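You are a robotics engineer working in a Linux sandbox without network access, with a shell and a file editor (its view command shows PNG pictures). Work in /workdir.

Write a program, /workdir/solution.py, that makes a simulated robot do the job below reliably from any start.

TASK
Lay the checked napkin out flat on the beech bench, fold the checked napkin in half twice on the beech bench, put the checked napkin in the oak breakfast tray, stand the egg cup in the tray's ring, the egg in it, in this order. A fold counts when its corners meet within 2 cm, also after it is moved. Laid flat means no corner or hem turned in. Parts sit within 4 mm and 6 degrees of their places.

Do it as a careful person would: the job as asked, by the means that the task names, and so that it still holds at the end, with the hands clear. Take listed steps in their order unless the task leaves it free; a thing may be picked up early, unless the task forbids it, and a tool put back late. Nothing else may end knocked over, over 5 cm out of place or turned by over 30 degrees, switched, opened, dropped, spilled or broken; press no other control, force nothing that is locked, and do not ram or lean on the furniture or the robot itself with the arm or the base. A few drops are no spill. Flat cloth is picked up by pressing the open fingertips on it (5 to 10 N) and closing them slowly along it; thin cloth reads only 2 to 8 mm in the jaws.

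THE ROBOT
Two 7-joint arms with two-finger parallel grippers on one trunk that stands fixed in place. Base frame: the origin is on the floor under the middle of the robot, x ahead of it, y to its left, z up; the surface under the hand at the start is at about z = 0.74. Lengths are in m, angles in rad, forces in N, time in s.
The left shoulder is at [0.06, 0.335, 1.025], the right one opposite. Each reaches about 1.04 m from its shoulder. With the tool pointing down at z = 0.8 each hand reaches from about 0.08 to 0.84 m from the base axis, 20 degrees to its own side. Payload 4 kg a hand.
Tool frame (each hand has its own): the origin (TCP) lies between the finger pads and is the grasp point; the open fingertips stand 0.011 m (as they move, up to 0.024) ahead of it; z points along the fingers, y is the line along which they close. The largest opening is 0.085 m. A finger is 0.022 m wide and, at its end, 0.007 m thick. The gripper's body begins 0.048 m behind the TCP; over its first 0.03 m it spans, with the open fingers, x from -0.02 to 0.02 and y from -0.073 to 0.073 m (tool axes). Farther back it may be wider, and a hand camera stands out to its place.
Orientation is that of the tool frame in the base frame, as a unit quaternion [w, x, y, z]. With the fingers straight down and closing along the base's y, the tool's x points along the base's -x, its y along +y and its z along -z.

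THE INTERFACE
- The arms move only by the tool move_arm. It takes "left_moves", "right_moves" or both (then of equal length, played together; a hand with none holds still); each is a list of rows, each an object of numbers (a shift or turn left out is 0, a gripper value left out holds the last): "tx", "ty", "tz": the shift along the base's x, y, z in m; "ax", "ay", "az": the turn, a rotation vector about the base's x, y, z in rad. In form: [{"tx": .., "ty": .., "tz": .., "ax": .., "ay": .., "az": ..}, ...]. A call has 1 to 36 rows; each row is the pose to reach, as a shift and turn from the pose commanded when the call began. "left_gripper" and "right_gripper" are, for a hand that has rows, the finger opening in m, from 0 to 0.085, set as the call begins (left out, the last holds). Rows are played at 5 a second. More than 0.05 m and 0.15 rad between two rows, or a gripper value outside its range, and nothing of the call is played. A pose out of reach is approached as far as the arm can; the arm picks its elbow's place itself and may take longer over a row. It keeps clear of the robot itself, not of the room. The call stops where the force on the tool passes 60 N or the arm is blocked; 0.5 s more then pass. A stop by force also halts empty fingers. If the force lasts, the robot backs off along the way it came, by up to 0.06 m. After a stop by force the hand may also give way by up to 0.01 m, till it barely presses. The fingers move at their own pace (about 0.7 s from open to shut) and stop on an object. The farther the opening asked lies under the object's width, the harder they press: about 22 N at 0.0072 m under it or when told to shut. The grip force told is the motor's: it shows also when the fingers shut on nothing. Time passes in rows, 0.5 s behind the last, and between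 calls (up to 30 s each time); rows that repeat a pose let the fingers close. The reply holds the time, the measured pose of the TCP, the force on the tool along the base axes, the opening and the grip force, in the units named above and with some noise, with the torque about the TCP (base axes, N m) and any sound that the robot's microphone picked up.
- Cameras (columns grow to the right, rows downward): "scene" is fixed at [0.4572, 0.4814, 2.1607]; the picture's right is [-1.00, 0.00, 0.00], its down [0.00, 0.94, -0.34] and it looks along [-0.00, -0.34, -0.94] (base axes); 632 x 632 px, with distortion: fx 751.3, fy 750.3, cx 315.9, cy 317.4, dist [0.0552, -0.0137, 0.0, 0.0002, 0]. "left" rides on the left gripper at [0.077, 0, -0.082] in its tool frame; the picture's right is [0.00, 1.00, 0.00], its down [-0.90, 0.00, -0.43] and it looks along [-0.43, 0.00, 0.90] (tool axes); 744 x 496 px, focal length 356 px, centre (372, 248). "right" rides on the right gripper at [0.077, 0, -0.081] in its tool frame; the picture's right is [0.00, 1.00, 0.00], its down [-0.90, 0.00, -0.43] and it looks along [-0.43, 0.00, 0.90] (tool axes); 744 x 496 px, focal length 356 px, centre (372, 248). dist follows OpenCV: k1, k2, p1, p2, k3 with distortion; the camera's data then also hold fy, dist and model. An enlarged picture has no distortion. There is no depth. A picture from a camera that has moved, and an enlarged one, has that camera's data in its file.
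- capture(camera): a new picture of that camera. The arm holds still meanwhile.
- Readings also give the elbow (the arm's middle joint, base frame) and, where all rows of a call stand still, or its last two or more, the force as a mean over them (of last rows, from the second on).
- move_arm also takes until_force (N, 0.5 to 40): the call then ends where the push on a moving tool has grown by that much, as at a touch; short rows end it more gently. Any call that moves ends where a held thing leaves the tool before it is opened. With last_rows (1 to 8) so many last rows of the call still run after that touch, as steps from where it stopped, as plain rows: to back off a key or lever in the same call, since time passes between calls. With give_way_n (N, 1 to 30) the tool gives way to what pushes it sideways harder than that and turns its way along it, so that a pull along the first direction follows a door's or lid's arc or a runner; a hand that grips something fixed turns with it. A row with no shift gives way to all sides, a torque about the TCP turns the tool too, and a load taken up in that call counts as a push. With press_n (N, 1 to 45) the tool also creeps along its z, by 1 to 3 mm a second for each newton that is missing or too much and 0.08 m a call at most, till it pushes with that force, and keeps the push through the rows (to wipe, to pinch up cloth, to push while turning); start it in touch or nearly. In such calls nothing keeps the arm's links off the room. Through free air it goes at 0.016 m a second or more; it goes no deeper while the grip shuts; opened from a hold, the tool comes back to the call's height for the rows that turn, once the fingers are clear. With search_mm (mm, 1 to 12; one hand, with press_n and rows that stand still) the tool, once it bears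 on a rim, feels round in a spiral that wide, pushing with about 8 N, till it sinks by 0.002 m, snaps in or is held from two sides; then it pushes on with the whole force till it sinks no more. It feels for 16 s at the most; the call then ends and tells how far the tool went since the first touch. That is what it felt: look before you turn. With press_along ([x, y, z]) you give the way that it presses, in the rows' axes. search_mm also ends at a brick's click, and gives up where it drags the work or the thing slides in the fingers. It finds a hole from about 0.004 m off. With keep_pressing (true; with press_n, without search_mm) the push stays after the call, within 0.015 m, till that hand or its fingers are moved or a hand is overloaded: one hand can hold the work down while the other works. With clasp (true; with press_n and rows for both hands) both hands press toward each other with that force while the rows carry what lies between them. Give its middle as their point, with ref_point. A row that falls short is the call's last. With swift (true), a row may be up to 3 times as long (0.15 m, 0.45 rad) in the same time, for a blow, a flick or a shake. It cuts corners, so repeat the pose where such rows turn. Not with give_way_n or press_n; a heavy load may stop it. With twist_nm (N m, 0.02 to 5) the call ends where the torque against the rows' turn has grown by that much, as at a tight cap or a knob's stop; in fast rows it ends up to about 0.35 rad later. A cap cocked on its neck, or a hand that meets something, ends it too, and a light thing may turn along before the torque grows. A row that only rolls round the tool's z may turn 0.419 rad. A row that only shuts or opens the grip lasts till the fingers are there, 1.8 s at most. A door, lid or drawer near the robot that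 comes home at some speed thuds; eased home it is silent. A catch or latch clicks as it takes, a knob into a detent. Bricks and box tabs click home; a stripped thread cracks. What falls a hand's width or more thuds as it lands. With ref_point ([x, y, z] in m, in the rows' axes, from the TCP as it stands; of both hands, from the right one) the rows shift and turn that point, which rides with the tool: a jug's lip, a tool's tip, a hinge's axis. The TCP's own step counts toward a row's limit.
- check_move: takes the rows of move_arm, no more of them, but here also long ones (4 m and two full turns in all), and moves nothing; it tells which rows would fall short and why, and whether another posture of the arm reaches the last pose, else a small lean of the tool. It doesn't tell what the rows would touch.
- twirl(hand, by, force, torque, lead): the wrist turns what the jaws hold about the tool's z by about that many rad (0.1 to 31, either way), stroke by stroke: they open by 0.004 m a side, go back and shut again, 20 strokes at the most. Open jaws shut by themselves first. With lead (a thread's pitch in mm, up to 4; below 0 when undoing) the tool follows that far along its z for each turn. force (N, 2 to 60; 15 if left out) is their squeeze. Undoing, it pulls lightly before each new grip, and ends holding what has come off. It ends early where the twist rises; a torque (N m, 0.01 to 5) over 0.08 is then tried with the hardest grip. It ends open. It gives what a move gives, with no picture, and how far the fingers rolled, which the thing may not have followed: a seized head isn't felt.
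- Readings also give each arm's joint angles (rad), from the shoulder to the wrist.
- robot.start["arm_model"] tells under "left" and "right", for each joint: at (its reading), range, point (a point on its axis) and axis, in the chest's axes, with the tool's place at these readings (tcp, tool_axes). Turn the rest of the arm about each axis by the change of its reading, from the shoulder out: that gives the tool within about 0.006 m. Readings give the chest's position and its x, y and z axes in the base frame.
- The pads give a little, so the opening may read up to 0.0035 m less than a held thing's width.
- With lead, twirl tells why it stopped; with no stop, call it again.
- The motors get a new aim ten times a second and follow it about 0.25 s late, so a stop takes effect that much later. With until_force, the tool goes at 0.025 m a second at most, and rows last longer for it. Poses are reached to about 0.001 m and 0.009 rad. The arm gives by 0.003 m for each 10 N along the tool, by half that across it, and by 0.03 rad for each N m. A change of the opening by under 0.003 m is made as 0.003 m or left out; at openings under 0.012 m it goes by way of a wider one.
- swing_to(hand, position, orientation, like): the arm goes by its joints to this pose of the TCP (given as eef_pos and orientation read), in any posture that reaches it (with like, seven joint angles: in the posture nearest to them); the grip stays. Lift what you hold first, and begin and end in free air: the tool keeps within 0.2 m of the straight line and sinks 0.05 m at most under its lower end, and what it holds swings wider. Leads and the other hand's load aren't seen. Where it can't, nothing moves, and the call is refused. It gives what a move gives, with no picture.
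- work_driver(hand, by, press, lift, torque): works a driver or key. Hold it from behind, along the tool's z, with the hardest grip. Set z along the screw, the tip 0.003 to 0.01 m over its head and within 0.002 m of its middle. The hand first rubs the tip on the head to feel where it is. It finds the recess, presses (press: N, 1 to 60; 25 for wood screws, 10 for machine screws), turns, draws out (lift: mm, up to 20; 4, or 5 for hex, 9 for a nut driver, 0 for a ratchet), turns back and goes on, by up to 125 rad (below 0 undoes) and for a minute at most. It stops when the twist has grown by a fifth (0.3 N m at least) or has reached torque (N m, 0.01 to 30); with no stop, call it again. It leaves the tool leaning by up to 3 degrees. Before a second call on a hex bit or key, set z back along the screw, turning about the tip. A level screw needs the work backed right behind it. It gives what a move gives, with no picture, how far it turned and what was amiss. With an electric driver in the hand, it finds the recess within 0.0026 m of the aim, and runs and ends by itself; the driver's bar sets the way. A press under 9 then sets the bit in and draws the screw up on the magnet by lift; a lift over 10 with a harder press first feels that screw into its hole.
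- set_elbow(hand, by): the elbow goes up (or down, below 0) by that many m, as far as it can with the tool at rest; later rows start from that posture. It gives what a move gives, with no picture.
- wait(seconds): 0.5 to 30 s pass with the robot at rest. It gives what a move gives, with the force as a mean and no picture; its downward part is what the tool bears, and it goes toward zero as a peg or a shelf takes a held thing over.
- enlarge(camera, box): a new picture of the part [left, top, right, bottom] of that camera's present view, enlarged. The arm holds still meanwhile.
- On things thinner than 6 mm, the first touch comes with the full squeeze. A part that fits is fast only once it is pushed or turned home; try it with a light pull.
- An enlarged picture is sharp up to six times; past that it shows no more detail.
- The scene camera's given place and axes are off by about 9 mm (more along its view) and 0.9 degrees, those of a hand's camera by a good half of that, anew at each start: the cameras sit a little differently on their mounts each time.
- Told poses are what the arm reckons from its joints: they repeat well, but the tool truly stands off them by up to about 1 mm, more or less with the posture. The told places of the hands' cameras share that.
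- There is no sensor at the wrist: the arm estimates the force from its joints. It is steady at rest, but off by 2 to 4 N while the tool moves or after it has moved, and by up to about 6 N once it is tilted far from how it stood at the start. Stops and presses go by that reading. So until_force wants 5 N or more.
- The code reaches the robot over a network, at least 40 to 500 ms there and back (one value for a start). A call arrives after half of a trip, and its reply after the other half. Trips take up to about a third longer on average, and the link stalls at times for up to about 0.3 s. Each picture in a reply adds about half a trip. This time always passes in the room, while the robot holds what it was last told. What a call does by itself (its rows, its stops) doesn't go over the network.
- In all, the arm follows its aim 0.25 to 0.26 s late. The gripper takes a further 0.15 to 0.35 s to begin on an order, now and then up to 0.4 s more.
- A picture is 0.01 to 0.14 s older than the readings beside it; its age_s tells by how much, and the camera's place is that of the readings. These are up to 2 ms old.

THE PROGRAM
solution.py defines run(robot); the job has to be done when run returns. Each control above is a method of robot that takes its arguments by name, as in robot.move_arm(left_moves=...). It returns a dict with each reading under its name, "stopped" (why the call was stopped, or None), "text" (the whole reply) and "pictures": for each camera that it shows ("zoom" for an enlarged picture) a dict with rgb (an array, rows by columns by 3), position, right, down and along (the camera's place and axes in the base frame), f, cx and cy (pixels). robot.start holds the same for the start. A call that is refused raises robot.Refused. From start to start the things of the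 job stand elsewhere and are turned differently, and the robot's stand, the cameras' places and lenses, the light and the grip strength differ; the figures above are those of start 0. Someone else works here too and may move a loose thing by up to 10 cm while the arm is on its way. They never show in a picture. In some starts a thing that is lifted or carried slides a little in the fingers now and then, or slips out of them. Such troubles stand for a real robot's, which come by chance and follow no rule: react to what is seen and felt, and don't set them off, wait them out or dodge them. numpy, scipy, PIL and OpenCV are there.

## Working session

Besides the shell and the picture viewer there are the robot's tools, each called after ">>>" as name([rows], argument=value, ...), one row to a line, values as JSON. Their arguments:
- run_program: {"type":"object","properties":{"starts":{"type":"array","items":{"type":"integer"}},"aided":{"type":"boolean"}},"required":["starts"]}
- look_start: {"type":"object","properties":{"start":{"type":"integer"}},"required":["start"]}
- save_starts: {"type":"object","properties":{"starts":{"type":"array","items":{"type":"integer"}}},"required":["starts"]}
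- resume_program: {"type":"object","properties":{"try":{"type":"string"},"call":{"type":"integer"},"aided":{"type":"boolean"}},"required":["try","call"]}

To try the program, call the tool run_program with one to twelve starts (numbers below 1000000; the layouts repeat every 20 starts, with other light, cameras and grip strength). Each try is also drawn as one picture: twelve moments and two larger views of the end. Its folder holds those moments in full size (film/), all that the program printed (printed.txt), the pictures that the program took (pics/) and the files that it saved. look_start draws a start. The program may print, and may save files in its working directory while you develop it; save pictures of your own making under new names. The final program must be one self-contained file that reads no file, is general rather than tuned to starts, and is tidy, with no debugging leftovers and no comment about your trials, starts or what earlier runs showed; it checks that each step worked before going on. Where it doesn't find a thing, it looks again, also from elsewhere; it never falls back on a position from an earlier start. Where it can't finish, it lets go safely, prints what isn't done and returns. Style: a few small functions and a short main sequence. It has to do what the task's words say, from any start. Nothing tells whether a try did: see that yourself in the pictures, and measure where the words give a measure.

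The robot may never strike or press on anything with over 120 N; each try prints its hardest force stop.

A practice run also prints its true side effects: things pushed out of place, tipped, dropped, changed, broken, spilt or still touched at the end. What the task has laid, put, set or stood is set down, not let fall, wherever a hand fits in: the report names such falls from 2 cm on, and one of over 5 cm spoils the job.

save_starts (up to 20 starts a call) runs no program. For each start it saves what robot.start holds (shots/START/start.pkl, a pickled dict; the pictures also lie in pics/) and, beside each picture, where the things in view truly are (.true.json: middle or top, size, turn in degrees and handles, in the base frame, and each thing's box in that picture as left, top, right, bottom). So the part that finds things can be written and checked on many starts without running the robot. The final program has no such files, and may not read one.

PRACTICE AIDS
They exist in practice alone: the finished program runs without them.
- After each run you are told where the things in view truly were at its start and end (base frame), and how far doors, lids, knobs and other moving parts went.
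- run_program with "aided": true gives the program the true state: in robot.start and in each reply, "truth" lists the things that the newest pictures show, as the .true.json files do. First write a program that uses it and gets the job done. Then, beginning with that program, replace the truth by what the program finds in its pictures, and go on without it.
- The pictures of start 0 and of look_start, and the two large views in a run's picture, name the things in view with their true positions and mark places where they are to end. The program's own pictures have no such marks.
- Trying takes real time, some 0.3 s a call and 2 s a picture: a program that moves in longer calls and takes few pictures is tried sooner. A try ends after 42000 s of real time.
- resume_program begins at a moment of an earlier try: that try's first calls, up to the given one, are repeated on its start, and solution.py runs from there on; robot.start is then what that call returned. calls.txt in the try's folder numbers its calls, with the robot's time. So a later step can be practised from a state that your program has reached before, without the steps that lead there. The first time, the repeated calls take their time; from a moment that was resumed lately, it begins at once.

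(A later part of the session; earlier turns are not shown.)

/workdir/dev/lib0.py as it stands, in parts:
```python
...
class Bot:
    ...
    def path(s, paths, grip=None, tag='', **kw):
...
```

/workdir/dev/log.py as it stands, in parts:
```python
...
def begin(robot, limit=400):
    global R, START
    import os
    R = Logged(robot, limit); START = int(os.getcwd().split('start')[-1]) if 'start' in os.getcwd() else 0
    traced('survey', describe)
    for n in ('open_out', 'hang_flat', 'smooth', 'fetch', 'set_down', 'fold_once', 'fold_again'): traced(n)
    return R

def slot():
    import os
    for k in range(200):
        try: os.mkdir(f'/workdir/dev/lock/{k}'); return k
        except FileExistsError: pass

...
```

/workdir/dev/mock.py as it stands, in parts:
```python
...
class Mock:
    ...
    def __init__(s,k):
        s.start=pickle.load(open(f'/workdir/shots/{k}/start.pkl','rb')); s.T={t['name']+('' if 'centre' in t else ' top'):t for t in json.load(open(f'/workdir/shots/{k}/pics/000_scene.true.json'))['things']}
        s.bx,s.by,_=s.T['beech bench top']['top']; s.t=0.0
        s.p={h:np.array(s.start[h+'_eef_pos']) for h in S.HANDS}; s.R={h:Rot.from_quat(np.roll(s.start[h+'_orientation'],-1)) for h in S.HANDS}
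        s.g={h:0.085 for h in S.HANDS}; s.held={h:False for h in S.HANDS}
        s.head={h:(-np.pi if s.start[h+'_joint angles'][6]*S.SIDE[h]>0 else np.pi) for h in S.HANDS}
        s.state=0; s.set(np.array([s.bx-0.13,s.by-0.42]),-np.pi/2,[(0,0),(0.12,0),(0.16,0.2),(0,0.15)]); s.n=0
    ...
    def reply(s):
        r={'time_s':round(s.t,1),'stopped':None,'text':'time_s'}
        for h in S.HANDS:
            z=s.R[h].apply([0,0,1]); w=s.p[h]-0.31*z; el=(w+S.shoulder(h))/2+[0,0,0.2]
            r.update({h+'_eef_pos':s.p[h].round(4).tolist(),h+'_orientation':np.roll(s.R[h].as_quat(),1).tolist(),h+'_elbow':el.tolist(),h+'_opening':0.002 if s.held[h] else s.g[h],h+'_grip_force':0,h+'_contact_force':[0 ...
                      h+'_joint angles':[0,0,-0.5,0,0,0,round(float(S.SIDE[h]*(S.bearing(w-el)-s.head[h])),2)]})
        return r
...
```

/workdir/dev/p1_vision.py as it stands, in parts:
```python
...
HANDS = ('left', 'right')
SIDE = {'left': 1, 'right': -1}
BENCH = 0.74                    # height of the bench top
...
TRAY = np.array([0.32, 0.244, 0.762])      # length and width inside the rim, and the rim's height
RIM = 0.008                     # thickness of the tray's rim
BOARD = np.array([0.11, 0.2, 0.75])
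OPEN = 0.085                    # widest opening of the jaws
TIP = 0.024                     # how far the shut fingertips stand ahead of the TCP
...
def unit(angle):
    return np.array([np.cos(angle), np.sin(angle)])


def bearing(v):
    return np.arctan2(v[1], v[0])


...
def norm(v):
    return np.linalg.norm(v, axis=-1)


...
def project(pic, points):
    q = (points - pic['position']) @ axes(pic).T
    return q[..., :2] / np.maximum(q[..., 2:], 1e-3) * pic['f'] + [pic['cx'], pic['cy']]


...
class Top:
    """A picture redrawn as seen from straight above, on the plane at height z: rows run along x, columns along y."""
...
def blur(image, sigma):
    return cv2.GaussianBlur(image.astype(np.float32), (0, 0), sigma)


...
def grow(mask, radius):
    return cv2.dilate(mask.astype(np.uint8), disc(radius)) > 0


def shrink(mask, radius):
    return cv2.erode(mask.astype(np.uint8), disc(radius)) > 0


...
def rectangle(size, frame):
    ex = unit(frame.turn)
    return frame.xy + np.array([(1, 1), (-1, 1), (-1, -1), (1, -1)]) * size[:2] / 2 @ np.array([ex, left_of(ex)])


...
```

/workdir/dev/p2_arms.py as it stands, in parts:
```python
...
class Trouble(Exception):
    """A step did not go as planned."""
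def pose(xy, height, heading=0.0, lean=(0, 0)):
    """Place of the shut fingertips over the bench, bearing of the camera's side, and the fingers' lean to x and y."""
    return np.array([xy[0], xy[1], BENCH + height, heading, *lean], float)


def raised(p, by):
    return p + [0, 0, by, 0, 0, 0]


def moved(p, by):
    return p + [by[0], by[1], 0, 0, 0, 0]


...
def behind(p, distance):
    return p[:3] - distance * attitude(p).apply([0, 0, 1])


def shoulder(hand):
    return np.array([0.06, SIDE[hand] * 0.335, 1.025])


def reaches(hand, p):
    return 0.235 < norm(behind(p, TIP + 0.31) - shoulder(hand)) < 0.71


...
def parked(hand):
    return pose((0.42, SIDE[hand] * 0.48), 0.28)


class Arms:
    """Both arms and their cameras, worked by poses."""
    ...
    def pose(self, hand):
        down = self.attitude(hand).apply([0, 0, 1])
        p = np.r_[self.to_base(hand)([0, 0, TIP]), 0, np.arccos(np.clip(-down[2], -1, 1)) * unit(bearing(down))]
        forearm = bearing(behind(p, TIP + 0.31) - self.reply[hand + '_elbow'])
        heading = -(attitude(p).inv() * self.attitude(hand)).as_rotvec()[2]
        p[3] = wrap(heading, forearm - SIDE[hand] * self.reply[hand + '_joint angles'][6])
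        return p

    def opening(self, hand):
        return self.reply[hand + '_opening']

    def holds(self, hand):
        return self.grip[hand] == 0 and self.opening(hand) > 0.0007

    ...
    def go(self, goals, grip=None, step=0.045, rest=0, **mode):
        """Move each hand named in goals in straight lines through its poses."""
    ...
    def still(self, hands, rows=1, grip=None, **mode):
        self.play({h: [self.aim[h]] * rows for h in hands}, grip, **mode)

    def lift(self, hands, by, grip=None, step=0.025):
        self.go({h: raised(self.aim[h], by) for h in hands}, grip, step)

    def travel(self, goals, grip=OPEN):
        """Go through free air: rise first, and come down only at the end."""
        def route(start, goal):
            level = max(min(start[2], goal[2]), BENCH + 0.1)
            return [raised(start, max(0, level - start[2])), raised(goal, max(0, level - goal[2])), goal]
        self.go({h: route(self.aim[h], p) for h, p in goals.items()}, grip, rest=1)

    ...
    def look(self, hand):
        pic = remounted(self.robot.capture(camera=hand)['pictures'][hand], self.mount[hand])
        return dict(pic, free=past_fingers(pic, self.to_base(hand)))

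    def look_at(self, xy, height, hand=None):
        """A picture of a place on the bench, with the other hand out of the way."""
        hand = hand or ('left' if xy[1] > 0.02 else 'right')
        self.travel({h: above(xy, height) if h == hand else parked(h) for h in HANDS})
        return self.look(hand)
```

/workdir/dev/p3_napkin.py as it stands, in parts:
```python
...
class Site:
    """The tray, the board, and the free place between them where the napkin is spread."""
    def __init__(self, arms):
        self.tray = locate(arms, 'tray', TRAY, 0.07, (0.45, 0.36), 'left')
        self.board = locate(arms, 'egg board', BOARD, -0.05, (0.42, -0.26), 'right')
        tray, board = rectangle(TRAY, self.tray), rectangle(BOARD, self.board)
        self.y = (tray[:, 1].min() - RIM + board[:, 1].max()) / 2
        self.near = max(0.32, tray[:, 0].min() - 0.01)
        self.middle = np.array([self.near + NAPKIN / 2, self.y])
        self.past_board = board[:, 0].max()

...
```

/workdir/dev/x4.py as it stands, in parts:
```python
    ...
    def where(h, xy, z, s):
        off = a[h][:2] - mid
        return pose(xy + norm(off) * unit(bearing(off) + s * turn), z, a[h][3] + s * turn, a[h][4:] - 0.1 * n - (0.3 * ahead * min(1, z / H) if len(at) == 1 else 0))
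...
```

View /tmp/a.png

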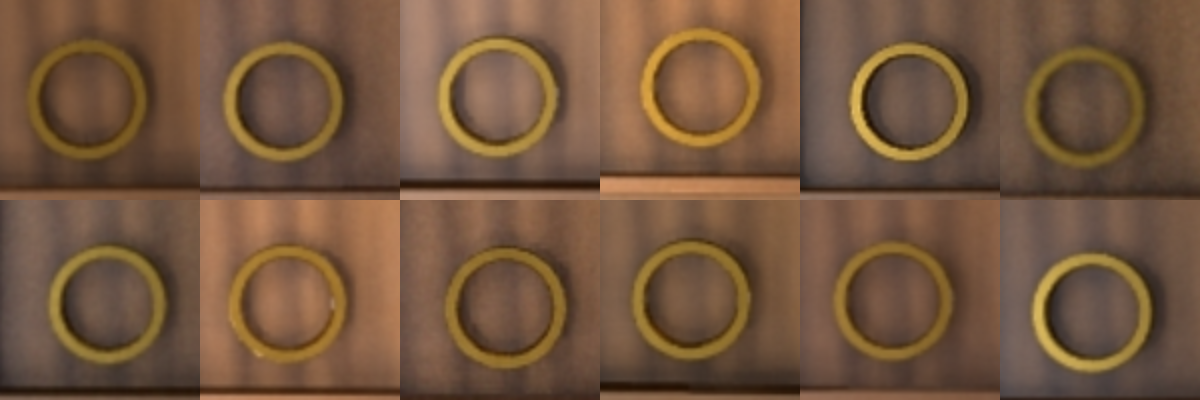

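```bash
cd /workdir; cat >> dev/p1_vision.py <<'EOF'


# ---------------------------------------------------------------- seeing the round things

# level: height of the widest circle over the foot; hold: height of the fingertips on it; hue: weights of the red, tan
# and light by which it stands out
Round = namedtuple('Round', 'name radius level hold hue')
CUP = Round('egg cup', 0.025, 0.042, 0.022, (-0.5, -0.5, 0))
EGG = Round('egg', 0.0213, 0.026, 0.018, (2, 0.7, 0.15))
RING = Round('ring', 0.03, 0.014, None, (-0.6, 0.6, 0.15))
Circle = namedtuple('Circle', 'xy match')


def find_circle(pic, thing, centre, half, floor):
    """The middle of a round thing that stands at height floor: where its hue steps down all round."""
    for res, gap, step in ((0.0015, 0.003, 0.05), (0.0004, 0.0012, 0.15)):
        top = Top(pic, centre, half + thing.radius + gap, floor + thing.level, res)
        hue = np.where(top.seen, blur(np.dot(np.stack([top.red, top.tan, top.light], -1), thing.hue), 0.0006 / res), np.nan)
        ways = unit(np.arange(48) * np.pi / 24).T
        steps = (np.subtract(*(np.roll(hue, np.rint(-r / res * way).astype(int), (0, 1)) for r in (thing.radius - gap, thing.radius + gap)))
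                 for way in ways)
        edge = int((thing.radius + gap) / res)
        score = sum(np.nan_to_num(np.tanh(s / step)) for s in steps)[edge:-edge, edge:-edge] / len(ways)
        centre = top.xy(np.add(np.unravel_index(np.argmax(score), score.shape), edge))
        match, half = score.max() if res > 0.001 else match, 0.004
    return Circle(centre, match)
EOF
cat > dev/p4_egg.py <<'EOF'


# ---------------------------------------------------------------- the egg cup and the egg

CLEAR = 0.072                   # height over the bench at which a carried thing's foot clears the egg
SEEN = 0.5                      # match from which a circle is believed


def floor_at(site, xy):
    for size, frame, floor in ((BOARD, site.board, BOARD[2]), (TRAY, site.tray, TRAY_FLOOR)):
        if cv2.pointPolygonTest(rectangle(size, frame).astype(np.float32), tuple(map(float, xy)), True) > -0.008:
            return floor
    return BENCH


def search(arms, site, thing, guess):
    """Roughly where a round thing stands; where it is not near the guess, the rest of the bench is looked over."""
    for xy in (guess, site.board.xy, site.middle, site.tray.xy, site.board.xy + (0.2, 0), site.board.xy + (0, -0.15)):
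        seen = find_circle(arms.look_at(xy, 0.24), thing, xy, 0.2, floor_at(site, xy))
        if seen.match > SEEN:
            return seen.xy
    raise Trouble(f'the {thing.name} is not in sight')


def stance(hand, xy, lean, heading):
    return pose(xy, CLEAR + 0.025, heading, lean * unit(heading))


def standing_back(p):
    """The pose from which the camera looks straight down on what is under p."""
    return moved(p, -0.075 * unit(p[3]))


def stances(start, goal):
    """The hand that can carry a thing upright from start to goal with the least lean, and its poses over both."""
    for lean in np.arange(0, 0.8, 0.03):
        for hand in HANDS:
            def fits(p):
                return all(reaches(hand, q, 0.012) for q in (p, raised(p, -CLEAR), standing_back(p)))
            headings = [bearing(xy - shoulder(hand)[:2]) + np.array([0, -0.5, 0.5, -1, 1, -1.5]) * SIDE[hand] for xy in (start, goal)]
            ends = [next(filter(fits, (stance(hand, xy, lean, a) for a in angles)), None) for xy, angles in zip((start, goal), headings)]
            if ends[0] is not None and ends[1] is not None:
                return hand, *ends
    raise Trouble('no hand reaches both places')


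def aim_over(arms, hand, p, thing, floor):
    """Look straight down at a round thing near p, and bring the hand over it."""
    for _ in range(4):
        arms.travel({hand: standing_back(p)}, None)
        seen = find_circle(arms.look(hand), thing, p[:2], 0.11, floor)
        if seen.match < SEEN:
            break
        shift, p = seen.xy - p[:2], np.r_[seen.xy, p[2:]]
        if norm(shift) < 0.02:
            arms.go({hand: p}, rest=1)
            return p
    raise Trouble(f'the {thing.name} is not where it was')


def grasp(arms, site, hand, p, thing):
    arms.travel({h: standing_back(p) if h == hand else parked(h) for h in HANDS})
    p = aim_over(arms, hand, p, thing, floor_at(site, p[:2]))
    floor = floor_at(site, p[:2])
    if norm(find_circle(arms.look(hand), thing, p[:2], 0.03, floor).xy - p[:2]) > 0.008:
        raise Trouble(f'the {thing.name} was moved')
    low = np.r_[p[:2], floor + thing.hold, p[3:]]
    arms.go({hand: low}, 0.075, until_force=10)
    if norm(arms.aim[hand][:3] - low[:3]) > 0.004:
        raise Trouble(f'a finger met something beside the {thing.name}')
    arms.go({hand: low}, 2 * thing.radius + 0.008)
    arms.still([hand], 3, 2 * thing.radius - 0.008)
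    arms.go({hand: [raised(low, 0.02), raised(low, BENCH + CLEAR - floor)]}, step=0.02)
    if not arms.holds(hand):
        raise Trouble(f'the {thing.name} is not in the hand')


def seat(arms, hand, p, thing, foot):
    """Lower the held thing under p until it is borne, with its foot at about that height."""
    low = np.r_[p[:2], foot + thing.hold, p[3:]]
    arms.go({hand: raised(low, 0.022)}, step=0.02, rest=1)
    arms.go({hand: raised(low, -0.008)}, step=0.003, until_force=5)
    print('   seat', thing.name, ((arms.aim[hand] - low)[:3] * 1000).round(1), arms.reply['stopped'], arms.opening(hand), arms.reply[hand + '_grip_force'])


def let_go(arms, hand):
    arms.still([hand], 2, min(OPEN, arms.opening(hand) + 0.018))
    arms.lift([hand], 0.08)


def transfer(arms, site, thing, start, holder, goal, foot):
    hand, pick, place = stances(start, goal)
    print('  ', hand, pick.round(2), place.round(2))
    grasp(arms, site, hand, pick, thing)
    place = aim_over(arms, hand, place, holder, TRAY_FLOOR)
    seat(arms, hand, place, thing, foot)
    let_go(arms, hand)
    return place[:2]
EOF
python3 - <<'EOF'
import re
p='/workdir/dev/p2_arms.py'; s=open(p).read()
s=s.replace('''def reaches(hand, p):
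    return 0.235 < norm(behind(p, TIP + 0.31) - shoulder(hand)) < 0.71''','''def reaches(hand, p, margin=0.0):
    return 0.235 + margin < norm(behind(p, TIP + 0.31) - shoulder(hand)) < 0.71 - margin''')
s=s.replace("return self.grip[hand] == 0 and self.opening(hand) > 0.0007","return self.opening(hand) > self.grip[hand] + (0.0015 if self.grip[hand] else 0.0007)")
open(p,'w').write(s)
p='/workdir/dev/p1_vision.py'; s=open(p).read()
s=s.replace("RIM = 0.008 ","TRAY_FLOOR = 0.746\nRIM = 0.008 ")
open(p,'w').write(s)
EOF
cat > dev/x8.py <<'EOF'

def true(n): t = R.truth.get(n); return t and (t['centre'], t.get('tilt'))

def run(robot):
    global find_circle
    arms = Arms(begin(robot, 380)); site = Site(arms); plain = find_circle; log = []
    def told(pic, thing, *a):
        c = plain(pic, thing, *a); t = R.truth.get({'egg': 'boiled egg', 'egg cup': 'egg cup', 'ring': 'oak breakfast tray'}[thing.name])
        log.append((dict(pic), thing.name, a, c.xy, t)); pickle.dump(log, open('circles.pkl', 'wb'))
        print(f'  [{R.n}]', thing.name, f'{c.match:.2f}', t and ((c.xy - t['centre'][:2]) * 1000).round(1)); return c
    find_circle = told
    try:
        ring = search(arms, site, RING, site.tray.xy)
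        ring = transfer(arms, site, CUP, search(arms, site, CUP, site.board.xy), RING, ring, TRAY_FLOOR)
        transfer(arms, site, EGG, search(arms, site, EGG, site.board.xy), CUP, ring, TRAY_FLOOR + 0.02)
        pic = arms.look_at(ring, 0.16); find_circle(pic, CUP, ring, 0.03, TRAY_FLOOR); find_circle(pic, EGG, ring, 0.03, TRAY_FLOOR + 0.02)
        print('END', true('egg cup'), true('boiled egg'))
    except (Trouble, SystemError) as e: print('END', e)
EOF
cat > dev/build.sh <<'EOF'
#!/bin/bash
cd /workdir; cat dev/p1_vision.py dev/p2_arms.py dev/p3_napkin.py dev/p4_egg.py dev/log.py dev/$1.py > solution.py; python3 -c "import solution"
EOF
chmod +x dev/build.sh; dev/build.sh x8; cat > dev/t2.py <<'EOF'
import glob,cv2,numpy as np,json,sys,time
from PIL import Image
sys.path.insert(0,'/workdir'); import solution as S
def load(f):
    j=json.load(open(f.replace('.png','.json'))); pic={a:np.array(j[a]) for a in ('position','right','down','along','f','cx','cy')}; pic['rgb']=np.array(Image.open(f).convert('RGB')); pic['free']=np.ones(pic['rgb'].shape[:2],np.uint8); return pic
for d in sorted(glob.glob('/workdir/runs/035_start*')):
    k=int(d.split('start')[1])%20
    th={t['name']+('' if 'centre' in t else ' top'):t for t in json.load(open(f'/workdir/shots/{k}/pics/000_scene.true.json'))['things']}
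    r=load(sorted(glob.glob(d+'/pics/00[4-7]_right.png'))[0]); l=load(sorted(glob.glob(d+'/pics/00[1-5]_left.png'))[0])
    b=np.array(th['egg board']['centre'][:2]); tr=np.array(th['oak breakfast tray']['centre'][:2]); t0=time.time(); s=f'{k}'
    for thing,pic,c,fl,n in ((S.CUP,r,b,0.75,'egg cup'),(S.EGG,r,b,0.75,'boiled egg'),(S.RING,l,tr,0.746,'oak breakfast tray')):
        o=S.find_circle(pic,thing,c,0.2,fl); s+=f' | {thing.name} {o.match:.2f} {((o.xy-th[n]["centre"][:2])*1000).round()}'
    s+=f' || none: {S.find_circle(l,S.CUP,tr,0.2,0.746).match:.2f} {S.find_circle(l,S.EGG,tr,0.2,0.746).match:.2f} {S.find_circle(r,S.RING,b,0.2,0.746).match:.2f}'
    print(s,round(time.time()-t0,1), S.stances(np.array(th['egg cup']['centre'][:2]),tr+(-0.116,0.05))[0], [p[3:].round(2).tolist() for p in S.stances(np.array(th['egg cup']['centre'][:2]),tr+(-0.116,0.05))[1:]])
EOF
python3 dev/t2.py
```

```text
0 | egg cup 0.98 [ -4. -10.] | egg 1.00 [ -3. -14.] | ring 1.00 [-116.   56.] || none: 0.35 0.61 0.73 0.2 right [[0.36, 0.28, 0.1], [1.13, 0.13, 0.27]]
1 | egg cup 1.00 [-2.  2.] | egg 1.00 [156. -11.] | ring 1.00 [-118.   57.] || none: 0.43 0.61 0.51 0.2 left [[-1.1, 0.0, -0.0], [0.39, 0.0, 0.0]]
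2 | egg cup 0.99 [7. 6.] | egg 1.00 [141.  -8.] | ring 1.00 [-115.   50.] || none: 0.37 0.67 0.54 0.4 left [[-1.22, 0.05, -0.14], [-1.14, 0.06, -0.14]]
3 | egg cup 0.99 [ 0. -3.] | egg 1.00 [ 1. -1.] | ring 1.00 [-110.   49.] || none: 0.37 0.64 0.47 0.4 left [[-1.14, 0.09, -0.19], [-0.25, 0.2, -0.05]]
4 | egg cup 1.00 [6. 9.] | egg 0.98 [8. 8.] | ring 1.00 [-118.   44.] || none: 0.45 0.60 0.51 0.2 left [[-1.02, 0.0, -0.0], [0.51, 0.0, 0.0]]
5 | egg cup 1.00 [-7. -1.] | egg 1.00 [-8. -1.] | ring 1.00 [-120.   57.] || none: 0.39 0.66 0.67 0.2 left [[-1.11, 0.11, -0.22], [-0.25, 0.23, -0.06]]
7 | egg cup 0.99 [-1. -4.] | egg 1.00 [188.  27.] | ring 1.00 [-119.   45.] || none: 0.43 0.60 0.54 0.2 left [[-1.21, 0.0, -0.0], [0.03, 0.0, 0.0]]
9 | egg cup 0.85 [-5. 12.] | egg 1.00 [187.  84.] | ring 1.00 [-118.   55.] || none: 0.38 0.57 0.43 0.2 right [[0.14, 0.09, 0.01], [1.17, 0.04, 0.08]]
12 | egg cup 0.98 [3. 5.] | egg 1.00 [-1.  2.] | ring 1.00 [-120.   46.] || none: 0.34 0.66 0.54 0.2 right [[0.79, 0.17, 0.17], [1.19, 0.09, 0.22]]
14 | egg cup 0.95 [-5. -3.] | egg 1.00 [ 135. -120.] | ring 1.00 [-116.   53.] || none: 0.39 0.70 0.46 0.2 left [[-1.23, 0.03, -0.08], [-1.14, 0.04, -0.08]]
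17 | egg cup 0.99 [-1.  7.] | egg 1.00 [-2.  9.] | ring 1.00 [-117.   53.] || none: 0.41 0.64 0.41 0.2 left [[-1.13, 0.1, -0.22], [-0.25, 0.23, -0.06]]
19 | egg cup 0.99 [-1.  6.] | egg 1.00 [-1.  7.] | ring 1.00 [-123.   53.] || none: 0.48 0.61 0.54 0.2 left [[-1.06, 0.0, -0.0], [0.51, 0.0, 0.0]]
```

```bash
cd /workdir; python3 - <<'EOF'
p='/workdir/dev/p1_vision.py'; s=open(p).read()
s=s.replace("""        hue = np.where(top.seen, blur(np.dot(np.stack([top.red, top.tan, top.light], -1), thing.hue), 0.0006 / res), np.nan)
""","""        hue = blur(np.dot(np.stack([top.red, top.tan, top.light], -1), thing.hue), 0.0006 / res)
        hue[~top.seen | grow(shrink(top.red - top.tan > 0.45, 0.002 / res), 0.008 / res)] = np.nan
""")
open(p,'w').write(s)
p='/workdir/dev/p4_egg.py'; s=open(p).read()
s=s.replace("SEEN = 0.5 ","SEEN = 0.75").replace("arms.go({hand: low}, 0.075, until_force=10)","arms.go({hand: low}, 2 * thing.radius + 0.021, until_force=10)")
open(p,'w').write(s)
EOF
dev/build.sh x8; python3 dev/t2.py | cut -c1-130
```

```text
0 | egg cup 0.98 [ -4. -10.] | egg 1.00 [ -3. -14.] | ring 1.00 [-116.   56.] || none: 0.35 0.61 0.44 0.3 right [[0.36, 0.28, 0.1]
1 | egg cup 1.00 [-2.  2.] | egg 0.95 [ 1. -1.] | ring 1.00 [-118.   57.] || none: 0.43 0.61 0.42 0.3 left [[-1.1, 0.0, -0.0], [0.
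2 | egg cup 0.99 [7. 6.] | egg 1.00 [4. 6.] | ring 1.00 [-115.   50.] || none: 0.37 0.67 0.42 0.3 left [[-1.22, 0.05, -0.14], [-1.
3 | egg cup 0.99 [ 0. -3.] | egg 1.00 [ 1. -1.] | ring 1.00 [-110.   49.] || none: 0.37 0.64 0.47 0.3 left [[-1.14, 0.09, -0.19], 
4 | egg cup 1.00 [6. 9.] | egg 0.98 [8. 8.] | ring 1.00 [-118.   44.] || none: 0.45 0.60 0.45 0.3 left [[-1.02, 0.0, -0.0], [0.51,
5 | egg cup 1.00 [-7. -1.] | egg 1.00 [-8. -1.] | ring 1.00 [-120.   57.] || none: 0.39 0.66 0.45 0.3 left [[-1.11, 0.11, -0.22], 
7 | egg cup 0.99 [-1. -4.] | egg 1.00 [-3. -4.] | ring 1.00 [-119.   45.] || none: 0.43 0.60 0.40 0.3 left [[-1.21, 0.0, -0.0], [0
9 | egg cup 0.85 [-5. 12.] | egg 0.99 [-7.  4.] | ring 1.00 [-118.   55.] || none: 0.38 0.57 0.43 0.3 right [[0.14, 0.09, 0.01], [
12 | egg cup 0.98 [3. 5.] | egg 1.00 [-1.  2.] | ring 1.00 [-120.   46.] || none: 0.34 0.66 0.49 0.4 right [[0.79, 0.17, 0.17], [1
14 | egg cup 0.95 [-5. -3.] | egg 1.00 [-7. -4.] | ring 1.00 [-116.   53.] || none: 0.39 0.70 0.43 0.3 left [[-1.23, 0.03, -0.08],
17 | egg cup 0.99 [-1.  7.] | egg 1.00 [-2.  9.] | ring 1.00 [-117.   53.] || none: 0.41 0.64 0.41 0.2 left [[-1.13, 0.1, -0.22], 
19 | egg cup 0.99 [-1.  6.] | egg 1.00 [-1.  7.] | ring 1.00 [-123.   53.] || none: 0.48 0.61 0.46 0.3 left [[-1.06, 0.0, -0.0], [
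```

>>> run_program(starts=[40,41,43,44,47,49,51,59], aided=true)

```text
start 40: the program ran to its end; ended at 38 s after 15 calls; force stops 0; side effects: egg cup is still touched; picture: runs/062_start40/film.png
truly, at the start (base frame, m): checked napkin middle [0.657, -0.38, 0.758], its own corners [[0.707, -0.352, 0.74], [0.75, -0.432, 0.742], [0.629, -0.442, 0.74], [0.566, -0.248, 0.741]], 27% lying open; beech bench top [0.685, 0.14, 0.74], turned -90.0 degrees; oak breakfast tray top [0.543, 0.32, 0.746], turned -90.0 degrees; egg cup middle [0.405, -0.386, 0.771], turned 0.0 degrees; boiled egg middle [0.405, -0.296, 0.777], turned 0.0 degrees; egg board middle [0.405, -0.341, 0.752], turned 0.0 degrees; oak breakfast tray middle [0.505, 0.32, 0.751], turned -90.0 degrees
truly, at the end (base frame, m): checked napkin middle [0.657, -0.38, 0.758], its own corners [[0.707, -0.352, 0.74], [0.75, -0.432, 0.742], [0.629, -0.442, 0.74], [0.566, -0.248, 0.741]], 27% lying open; beech bench top [0.685, 0.14, 0.74], turned -90.0 degrees; oak breakfast tray top [0.543, 0.32, 0.746], turned -90.0 degrees; egg cup middle [0.41, -0.357, 0.771], turned 1.0 degrees; boiled egg middle [0.405, -0.296, 0.777], turned 0.0 degrees; egg board middle [0.405, -0.341, 0.752], turned 0.0 degrees; oak breakfast tray middle [0.505, 0.32, 0.751], turned -90.0 degrees
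  [7] ring 1.00 [-117.1   53.6]
  [9] egg cup 1.00 [-1.5  2. ]
   right [ 0.4  -0.38  0.84  0.36  0.28  0.11] [0.39 0.37 0.84 1.14 0.13 0.27]
  [12] egg cup 1.00 [-2.4  1.4]
  [14] egg cup 1.00 [-1.   1.7]
  [15] ['transfer', 'grasp', 'go'] stopped in row 2 (right hand): the force on the tool changed by as much as was asked; the commanded pose now lies on the row's line, as far along as the tool got []
  [15] MOVED egg cup [0.405, -0.386, 0.771] [0.41, -0.357, 0.771] 0
END a finger met something beside the egg cup

start 41: the program ran to its end; ended at 79 s after 44 calls; force stops 0; side effects: none; picture: runs/062_start41/film.png
truly, at the start (base frame, m): checked napkin middle [0.663, -0.198, 0.757], its own corners [[0.692, -0.161, 0.741], [0.765, -0.231, 0.741], [0.7, -0.305, 0.741], [0.517, -0.113, 0.741]], 31% lying open; beech bench top [0.685, 0.24, 0.74], turned -90.0 degrees; oak breakfast tray top [0.543, 0.42, 0.746], turned -90.0 degrees; egg cup middle [0.369, -0.265, 0.771], turned -38.0 degrees; boiled egg middle [0.369, -0.183, 0.777], turned 56.0 degrees; egg board middle [0.415, -0.24, 0.752], turned 0.0 degrees; oak breakfast tray middle [0.505, 0.42, 0.751], turned -90.0 degrees
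truly, at the end (base frame, m): checked napkin middle [0.663, -0.198, 0.757], its own corners [[0.692, -0.161, 0.741], [0.765, -0.231, 0.741], [0.7, -0.305, 0.741], [0.517, -0.113, 0.741]], 31% lying open; beech bench top [0.685, 0.24, 0.74], turned -90.0 degrees; oak breakfast tray top [0.543, 0.42, 0.746], turned -90.0 degrees; egg cup middle [0.387, 0.476, 0.767], turned 47.0 degrees; boiled egg middle [0.387, 0.476, 0.794], turned 137.0 degrees; oak breakfast tray middle [0.505, 0.42, 0.751], turned -90.0 degrees; egg board middle [0.415, -0.24, 0.752], turned 0.0 degrees
  [6] ring 1.00 [-118.6   54.7]
  [8] egg cup 1.00 [1.3 0.3]
   left [ 0.37 -0.26  0.84 -1.09  0.   -0.  ] [0.39 0.47 0.84 0.4  0.   0.  ]
  [11] egg cup 1.00 [-0.4  2. ]
  [13] egg cup 0.83 [0.2 1.4]
  [17] MOVED egg cup [0.37, -0.265, 0.771] [0.368, -0.264, 0.832] 1
  [18] MOVED egg cup [0.368, -0.264, 0.832] [0.319, 0.447, 0.835] 1
  [19] ring 1.00 [-119.5   55.3]
  [20] MOVED egg cup [0.319, 0.446, 0.835] [0.387, 0.476, 0.835] 1
  [21] MOVED egg cup [0.387, 0.476, 0.835] [0.387, 0.476, 0.789] 1
  [22] ['transfer', 'seat', 'go'] stopped in row 10 (left hand): the force on the tool changed by as much as was asked; the commanded pose now lies on the row's line, as far along as the tool got []
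  [22] MOVED egg cup [0.387, 0.476, 0.789] [0.387, 0.476, 0.767] 0
   seat egg cup [-0.1  0.   0.8] stopped in row 10 (left hand): the force on the tool changed by as much as was asked; the commanded pose now lies on the row's line, as far along as the tool got 0.0492 38.4
  [26] egg 0.97 [ 2.8 -0.6]
   left [ 0.37 -0.18  0.84 -1.03  0.   -0.  ] [0.39 0.48 0.84 0.41 0.   0.  ]
  [29] egg 0.95 [0.7 1.9]
  [31] egg 0.98 [0.8 1.7]
  [35] MOVED boiled egg [0.37, -0.182, 0.777] [0.37, -0.182, 0.838] 0
  [36] MOVED boiled egg [0.37, -0.182, 0.838] [0.318, 0.447, 0.845] 1
  [37] egg cup 1.00 [-1.7  0.9]
  [38] MOVED boiled egg [0.318, 0.446, 0.845] [0.387, 0.477, 0.846] 0
  [39] MOVED boiled egg [0.387, 0.477, 0.846] [0.386, 0.476, 0.814] 0
  [40] ['transfer', 'seat', 'go'] stopped in row 9 (left hand): the force on the tool changed by as much as was asked; the commanded pose now lies on the row's line, as far along as the tool got []
  [40] MOVED boiled egg [0.386, 0.476, 0.814] [0.386, 0.477, 0.795] 1
   seat egg [-0.  -0.6  2.5] stopped in row 9 (left hand): the force on the tool changed by as much as was asked; the commanded pose now lies on the row's line, as far along as the tool got 0.0413 26.6
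  [44] egg cup 0.93 [-1.6  1.5]
  [44] egg 1.00 [-2.3  1.1]
END ([0.387, 0.476, 0.767], 0) ([0.387, 0.476, 0.794], 3)

start 43: the program ran to its end; ended at 82 s after 44 calls; force stops 0; side effects: none; picture: runs/062_start43/film.png
truly, at the start (base frame, m): checked napkin middle [0.678, -0.306, 0.758], its own corners [[0.712, -0.262, 0.74], [0.785, -0.334, 0.745], [0.676, -0.399, 0.741], [0.541, -0.22, 0.741]], 28% lying open; beech bench top [0.685, 0.19, 0.74], turned -90.0 degrees; oak breakfast tray top [0.543, 0.37, 0.746], turned -90.0 degrees; egg cup middle [0.37, -0.343, 0.771], turned -147.0 degrees; boiled egg middle [0.401, -0.243, 0.777], turned 5.0 degrees; egg board middle [0.405, -0.288, 0.752], turned 5.0 degrees; oak breakfast tray middle [0.505, 0.37, 0.751], turned -90.0 degrees
truly, at the end (base frame, m): checked napkin middle [0.678, -0.306, 0.758], its own corners [[0.712, -0.262, 0.74], [0.785, -0.334, 0.745], [0.676, -0.399, 0.741], [0.541, -0.22, 0.741]], 28% lying open; beech bench top [0.685, 0.19, 0.74], turned -90.0 degrees; oak breakfast tray top [0.543, 0.37, 0.746], turned -90.0 degrees; egg cup middle [0.387, 0.423, 0.767], turned -90.0 degrees; boiled egg middle [0.387, 0.423, 0.794], turned 90.0 degrees; oak breakfast tray middle [0.505, 0.37, 0.751], turned -90.0 degrees; egg board middle [0.404, -0.289, 0.752], turned 5.0 degrees
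  [6] ring 1.00 [-115.2   52.5]
  [8] egg cup 1.00 [-0.8  0.2]
   left [ 0.37 -0.34  0.84 -1.14  0.09 -0.19] [ 0.39  0.42  0.84 -0.24  0.2  -0.05]
  [11] egg cup 1.00 [-1.  -0.8]
  [13] egg cup 0.99 [ 0.4 -2.8]
  [17] MOVED egg cup [0.369, -0.344, 0.771] [0.37, -0.345, 0.833] 0
  [18] MOVED egg cup [0.37, -0.345, 0.833] [0.318, 0.44, 0.836] 1
  [19] ring 1.00 [-118.7   53.5]
  [20] MOVED egg cup [0.318, 0.44, 0.836] [0.387, 0.423, 0.836] 1
  [21] MOVED egg cup [0.387, 0.423, 0.836] [0.386, 0.423, 0.79] 0
  [22] ['transfer', 'seat', 'go'] stopped in row 11 (left hand): the force on the tool changed by as much as was asked; the commanded pose now lies on the row's line, as far along as the tool got []
  [22] MOVED egg cup [0.386, 0.423, 0.79] [0.387, 0.423, 0.767] 0
   seat egg cup [0.6 0.2 0. ] stopped in row 11 (left hand): the force on the tool changed by as much as was asked; the commanded pose now lies on the row's line, as far along as the tool got 0.0479 22.9
  [26] egg 1.00 [-0.9 -1.2]
   left [ 0.4  -0.24  0.84 -1.04  0.   -0.  ] [0.39 0.42 0.84 0.26 0.   0.  ]
  [29] egg 1.00 [-0.7 -1.3]
  [31] egg 0.91 [ 0.9 -2.3]
  [35] MOVED boiled egg [0.4, -0.244, 0.777] [0.4, -0.244, 0.84] 1
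  [36] MOVED boiled egg [0.4, -0.244, 0.84] [0.313, 0.404, 0.846] 1
  [37] egg cup 0.95 [-0.3 -1.2]
  [38] MOVED boiled egg [0.313, 0.404, 0.846] [0.388, 0.422, 0.847] 1
  [39] MOVED boiled egg [0.388, 0.422, 0.847] [0.386, 0.422, 0.816] 1
  [40] ['transfer', 'seat', 'go'] stopped in row 9 (left hand): the force on the tool changed by as much as was asked; the commanded pose now lies on the row's line, as far along as the tool got []
  [40] MOVED boiled egg [0.386, 0.422, 0.816] [0.387, 0.422, 0.796] 1
   seat egg [0.1 0.2 2.3] stopped in row 9 (left hand): the force on the tool changed by as much as was asked; the commanded pose now lies on the row's line, as far along as the tool got 0.042 26.0
  [44] egg cup 0.55 [ 0.4 -1.4]
  [44] egg 1.00 [ 0.1 -1.4]
END ([0.387, 0.423, 0.767], 0) ([0.387, 0.423, 0.794], 1)

start 44: the program ran to its end; ended at 22 s after 11 calls; force stops 0; side effects: none; picture: runs/062_start44/film.png
truly, at the start (base frame, m): checked napkin middle [0.65, -0.148, 0.761], its own corners [[0.682, -0.119, 0.741], [0.749, -0.199, 0.747], [0.635, -0.222, 0.764], [0.526, -0.049, 0.743]], 21% lying open; beech bench top [0.685, 0.29, 0.74], turned -90.0 degrees; oak breakfast tray top [0.543, 0.47, 0.746], turned -90.0 degrees; egg cup middle [0.408, -0.234, 0.771], turned -5.0 degrees; boiled egg middle [0.366, -0.156, 0.777], turned -52.0 degrees; egg board middle [0.411, -0.189, 0.752], turned -5.0 degrees; oak breakfast tray middle [0.505, 0.47, 0.751], turned -90.0 degrees
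truly, at the end (base frame, m): checked napkin middle [0.65, -0.148, 0.761], its own corners [[0.682, -0.119, 0.741], [0.749, -0.199, 0.747], [0.635, -0.222, 0.764], [0.526, -0.049, 0.743]], 21% lying open; beech bench top [0.685, 0.29, 0.74], turned -90.0 degrees; oak breakfast tray top [0.543, 0.47, 0.746], turned -90.0 degrees; egg cup middle [0.408, -0.234, 0.771], turned -5.0 degrees; boiled egg middle [0.366, -0.156, 0.777], turned -52.0 degrees; egg board middle [0.411, -0.189, 0.752], turned -5.0 degrees
  [6] ring 1.00 [-116.7   52.4]
  [8] egg cup 1.00 [-1.8  3. ]
   left [ 0.41 -0.23  0.84 -1.02  0.   -0.  ] [0.39 0.52 0.84 0.52 0.   0.  ]
  [11] egg cup 0.73 [-1.5  0.1]
END the egg cup is not where it was

start 47: the program ran to its end; ended at 37 s after 18 calls; force stops 0; side effects: egg cup is still touched; picture: runs/062_start47/film.png
truly, at the start (base frame, m): checked napkin middle [0.586, -0.203, 0.758], its own corners [[0.624, -0.159, 0.741], [0.69, -0.227, 0.741], [0.589, -0.291, 0.74], [0.45, -0.105, 0.741]], 28% lying open; beech bench top [0.585, 0.24, 0.74], turned -90.0 degrees; oak breakfast tray top [0.443, 0.42, 0.746], turned -90.0 degrees; egg cup middle [0.288, -0.276, 0.771], turned 8.0 degrees; boiled egg middle [0.275, -0.187, 0.777], turned 8.0 degrees; oak breakfast tray middle [0.405, 0.42, 0.751], turned -90.0 degrees; egg board middle [0.281, -0.232, 0.752], turned 8.0 degrees
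truly, at the end (base frame, m): checked napkin middle [0.586, -0.203, 0.758], its own corners [[0.624, -0.159, 0.741], [0.69, -0.227, 0.741], [0.589, -0.291, 0.74], [0.45, -0.105, 0.741]], 28% lying open; beech bench top [0.585, 0.24, 0.74], turned -90.0 degrees; oak breakfast tray top [0.443, 0.42, 0.746], turned -90.0 degrees; egg cup middle [0.233, 0.284, 0.84], turned 61.0 degrees; boiled egg middle [0.275, -0.187, 0.777], turned 8.0 degrees; oak breakfast tray middle [0.405, 0.42, 0.751], turned -90.0 degrees; egg board middle [0.281, -0.232, 0.752], turned 8.0 degrees
  [6] ring 1.00 [-115.6   53.7]
  [8] egg cup 1.00 [-1.3 -0.9]
   left [ 0.29 -0.28  0.84 -1.22  0.   -0.  ] [0.29 0.47 0.84 0.04 0.   0.  ]
  [11] egg cup 1.00 [-0.3 -0.4]
  [13] egg cup 0.89 [ 0.3 -1. ]
  [17] MOVED egg cup [0.287, -0.276, 0.771] [0.286, -0.275, 0.832] 1
  [18] ['aim_over', 'travel', 'go'] None ['left hand out of reach, approached as far as the arm can: row 14 (row 14: joint 4 at its end (1 is at the shoulder); short by 0.01 m and 0.017 rad)']
  [18] MOVED egg cup [0.286, -0.275, 0.832] [0.233, 0.284, 0.84] 1
END a hand fell short of its place

start 49: the program ran to its end; ended at 98 s after 45 calls; force stops 0; side effects: none; picture: runs/062_start49/film.png
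truly, at the start (base frame, m): checked napkin middle [0.645, -0.366, 0.758], its own corners [[0.687, -0.331, 0.741], [0.738, -0.406, 0.743], [0.624, -0.445, 0.74], [0.543, -0.239, 0.741]], 31% lying open; beech bench top [0.635, 0.09, 0.74], turned -90.0 degrees; oak breakfast tray top [0.493, 0.27, 0.746], turned -90.0 degrees; egg cup middle [0.345, -0.441, 0.771], turned 4.0 degrees; boiled egg middle [0.344, -0.361, 0.777], turned -2.0 degrees; oak breakfast tray middle [0.455, 0.27, 0.751], turned -90.0 degrees; egg board middle [0.343, -0.406, 0.752], turned -2.0 degrees
truly, at the end (base frame, m): checked napkin middle [0.645, -0.366, 0.758], its own corners [[0.687, -0.331, 0.741], [0.738, -0.406, 0.743], [0.624, -0.445, 0.74], [0.543, -0.239, 0.741]], 31% lying open; beech bench top [0.635, 0.09, 0.74], turned -90.0 degrees; oak breakfast tray top [0.493, 0.27, 0.746], turned -90.0 degrees; egg cup middle [0.335, 0.325, 0.767], turned 63.0 degrees; boiled egg middle [0.335, 0.326, 0.794], turned 12.0 degrees; oak breakfast tray middle [0.455, 0.27, 0.751], turned -90.0 degrees; egg board middle [0.342, -0.405, 0.752], turned -2.0 degrees
  [7] ring 1.00 [-115.6   51.5]
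  [9] egg cup 1.00 [-2.3  2.5]
   right [ 0.34 -0.44  0.84  0.15  0.12  0.02] [0.34 0.32 0.84 1.17 0.05 0.11]
  [12] egg cup 1.00 [-2.1  1.2]
  [14] egg cup 1.00 [0.1 1.8]
  [18] MOVED egg cup [0.345, -0.44, 0.771] [0.344, -0.439, 0.832] 0
  [19] MOVED egg cup [0.344, -0.439, 0.832] [0.311, 0.254, 0.835] 0
  [20] ring 1.00 [-120.2   54. ]
  [21] MOVED egg cup [0.311, 0.254, 0.835] [0.335, 0.324, 0.835] 0
  [22] MOVED egg cup [0.335, 0.324, 0.835] [0.335, 0.326, 0.789] 0
  [23] ['transfer', 'seat', 'go'] stopped in row 11 (right hand): the force on the tool changed by as much as was asked; the commanded pose now lies on the row's line, as far along as the tool got []
  [23] MOVED egg cup [0.335, 0.326, 0.789] [0.336, 0.326, 0.767] 0
   seat egg cup [0.3 0.5 0.8] stopped in row 11 (right hand): the force on the tool changed by as much as was asked; the commanded pose now lies on the row's line, as far along as the tool got 0.0495 34.9
  [27] egg 1.00 [-2.4  4. ]
   right [ 0.34 -0.36  0.84  0.92  0.07  0.1 ] [0.33 0.32 0.84 1.18 0.05 0.11]
  [30] egg 1.00 [-1.4  0.4]
  [32] egg 1.00 [-2.2 -0. ]
  [36] MOVED boiled egg [0.343, -0.36, 0.777] [0.342, -0.36, 0.838] 1
  [37] MOVED boiled egg [0.342, -0.36, 0.838] [0.307, 0.256, 0.846] 1
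  [38] egg cup 1.00 [-1.8  0.3]
  [39] MOVED boiled egg [0.307, 0.256, 0.846] [0.335, 0.326, 0.846] 0
  [40] MOVED boiled egg [0.335, 0.326, 0.846] [0.333, 0.325, 0.815] 1
  [41] ['transfer', 'seat', 'go'] stopped in row 10 (right hand): the force on the tool changed by as much as was asked; the commanded pose now lies on the row's line, as far along as the tool got []
  [41] MOVED boiled egg [0.333, 0.325, 0.815] [0.334, 0.326, 0.796] 1
   seat egg [ 0.6 -0.3  3.5] stopped in row 10 (right hand): the force on the tool changed by as much as was asked; the commanded pose now lies on the row's line, as far along as the tool got 0.042 38.2
  [45] egg cup 0.81 [-0.3 -0.7]
  [45] egg 1.00 [-0.6 -2.4]
END ([0.335, 0.325, 0.767], 0) ([0.335, 0.326, 0.794], 4)

start 51: the program ran to its end; ended at 102 s after 45 calls; force stops 0; side effects: none; picture: runs/062_start51/film.png
truly, at the start (base frame, m): checked napkin middle [0.641, -0.427, 0.76], its own corners [[0.67, -0.37, 0.741], [0.747, -0.454, 0.744], [0.675, -0.529, 0.741], [0.521, -0.322, 0.741]], 27% lying open; beech bench top [0.635, 0.09, 0.74], turned -90.0 degrees; oak breakfast tray top [0.493, 0.27, 0.746], turned -90.0 degrees; egg cup middle [0.316, -0.439, 0.771], turned -135.0 degrees; boiled egg middle [0.358, -0.34, 0.777], turned 4.0 degrees; oak breakfast tray middle [0.455, 0.27, 0.751], turned -90.0 degrees; egg board middle [0.361, -0.385, 0.752], turned 4.0 degrees
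truly, at the end (base frame, m): checked napkin middle [0.641, -0.427, 0.76], its own corners [[0.67, -0.37, 0.741], [0.747, -0.454, 0.744], [0.675, -0.529, 0.741], [0.521, -0.322, 0.741]], 27% lying open; beech bench top [0.635, 0.09, 0.74], turned -90.0 degrees; oak breakfast tray top [0.493, 0.27, 0.746], turned -90.0 degrees; egg cup middle [0.338, 0.326, 0.767], turned -103.0 degrees; boiled egg middle [0.339, 0.325, 0.794], turned 43.0 degrees; oak breakfast tray middle [0.455, 0.27, 0.751], turned -90.0 degrees; egg board middle [0.361, -0.385, 0.752], turned 4.0 degrees
  [7] ring 1.00 [-117.9   54.5]
  [9] egg cup 1.00 [3.1 0.5]
   right [ 0.32 -0.44  0.84  0.62  0.1   0.07] [0.34 0.32 0.84 1.17 0.05 0.11]
  [12] egg cup 1.00 [ 1.8 -0.1]
  [14] egg cup 0.98 [2.7 0.5]
  [18] MOVED egg cup [0.317, -0.44, 0.771] [0.317, -0.439, 0.833] 0
  [19] MOVED egg cup [0.317, -0.439, 0.833] [0.307, 0.255, 0.835] 0
  [20] ring 1.00 [-115.8   55.9]
  [21] MOVED egg cup [0.307, 0.255, 0.835] [0.338, 0.325, 0.836] 1
  [22] MOVED egg cup [0.338, 0.325, 0.836] [0.339, 0.326, 0.789] 0
  [23] ['transfer', 'seat', 'go'] stopped in row 11 (right hand): the force on the tool changed by as much as was asked; the commanded pose now lies on the row's line, as far along as the tool got []
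  [23] MOVED egg cup [0.339, 0.326, 0.789] [0.338, 0.326, 0.767] 0
   seat egg cup [-0.3  0.5  0.3] stopped in row 11 (right hand): the force on the tool changed by as much as was asked; the commanded pose now lies on the row's line, as far along as the tool got 0.0487 20.7
  [27] egg 1.00 [ 3.2 -1.3]
   right [ 0.36 -0.34  0.84  0.48  0.11  0.06] [0.34 0.33 0.84 1.17 0.05 0.11]
  [30] egg 1.00 [ 2.  -0.3]
  [32] egg 1.00 [ 2.1 -0.7]
  [36] MOVED boiled egg [0.358, -0.34, 0.777] [0.358, -0.341, 0.838] 1
  [37] MOVED boiled egg [0.358, -0.341, 0.838] [0.308, 0.256, 0.845] 0
  [38] egg cup 1.00 [2.2 0.8]
  [39] MOVED boiled egg [0.308, 0.256, 0.845] [0.34, 0.325, 0.846] 0
  [40] MOVED boiled egg [0.34, 0.325, 0.846] [0.339, 0.325, 0.814] 0
  [41] ['transfer', 'seat', 'go'] stopped in row 9 (right hand): the force on the tool changed by as much as was asked; the commanded pose now lies on the row's line, as far along as the tool got []
  [41] MOVED boiled egg [0.339, 0.325, 0.814] [0.339, 0.325, 0.796] 0
   seat egg [-0.3 -0.1  3.7] stopped in row 9 (right hand): the force on the tool changed by as much as was asked; the commanded pose now lies on the row's line, as far along as the tool got 0.042 23.9
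  [45] egg cup 0.87 [-1.5  0.6]
  [45] egg 1.00 [-3.2  1.6]
END ([0.338, 0.326, 0.767], 0) ([0.339, 0.325, 0.794], 2)

start 59: the program ran to its end; ended at 57 s after 29 calls; force stops 0; side effects: none; picture: runs/062_start59/film.png
truly, at the start (base frame, m): checked napkin middle [0.681, -0.225, 0.757], its own corners [[0.708, -0.175, 0.74], [0.768, -0.281, 0.754], [0.668, -0.316, 0.741], [0.555, -0.125, 0.742]], 30% lying open; beech bench top [0.685, 0.29, 0.74], turned -90.0 degrees; oak breakfast tray top [0.543, 0.47, 0.746], turned -90.0 degrees; egg cup middle [0.37, -0.221, 0.771], turned 134.0 degrees; boiled egg middle [0.414, -0.144, 0.777], turned 1.0 degrees; egg board middle [0.415, -0.189, 0.752], turned 1.0 degrees; oak breakfast tray middle [0.505, 0.47, 0.751], turned -90.0 degrees
truly, at the end (base frame, m): checked napkin middle [0.681, -0.225, 0.757], its own corners [[0.708, -0.175, 0.74], [0.768, -0.281, 0.754], [0.668, -0.316, 0.741], [0.555, -0.125, 0.742]], 30% lying open; beech bench top [0.685, 0.29, 0.74], turned -90.0 degrees; oak breakfast tray top [0.543, 0.47, 0.746], turned -90.0 degrees; egg cup middle [0.389, 0.526, 0.767], turned -135.0 degrees; boiled egg middle [0.414, -0.144, 0.777], turned 1.0 degrees; egg board middle [0.415, -0.189, 0.752], turned 1.0 degrees
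  [6] ring 1.00 [-115.5   54.1]
  [8] egg cup 1.00 [0.1 1.8]
   left [ 0.37 -0.22  0.84 -1.06  0.   -0.  ] [0.39 0.52 0.84 0.52 0.   0.  ]
  [11] egg cup 0.79 [0.3 1.9]
  [13] egg cup 0.94 [0.5 0.9]
  [17] MOVED egg cup [0.372, -0.221, 0.771] [0.372, -0.22, 0.833] 0
  [18] MOVED egg cup [0.372, -0.22, 0.833] [0.326, 0.488, 0.825] 0
  [19] ring 0.87 [-117.8   55.2]
  [20] MOVED egg cup [0.326, 0.488, 0.825] [0.389, 0.526, 0.825] 0
  [21] MOVED egg cup [0.389, 0.526, 0.825] [0.388, 0.526, 0.778] 0
  [22] ['transfer', 'seat', 'go'] stopped in row 6 (left hand): the force on the tool changed by as much as was asked; the commanded pose now lies on the row's line, as far along as the tool got []
  [22] MOVED egg cup [0.388, 0.526, 0.778] [0.389, 0.526, 0.767] 0
   seat egg cup [-0.3 -0.  11.2] stopped in row 6 (left hand): the force on the tool changed by as much as was asked; the commanded pose now lies on the row's line, as far along as the tool got 0.048 24.7
  [26] egg 0.92 [ 1.8 -1.5]
   left [ 0.42 -0.15  0.84 -0.93  0.   -0.  ] [0.39 0.53 0.84 0.53 0.   0.  ]
  [29] egg 0.69 [ 1.5 -1.1]
END the egg is not where it was
```

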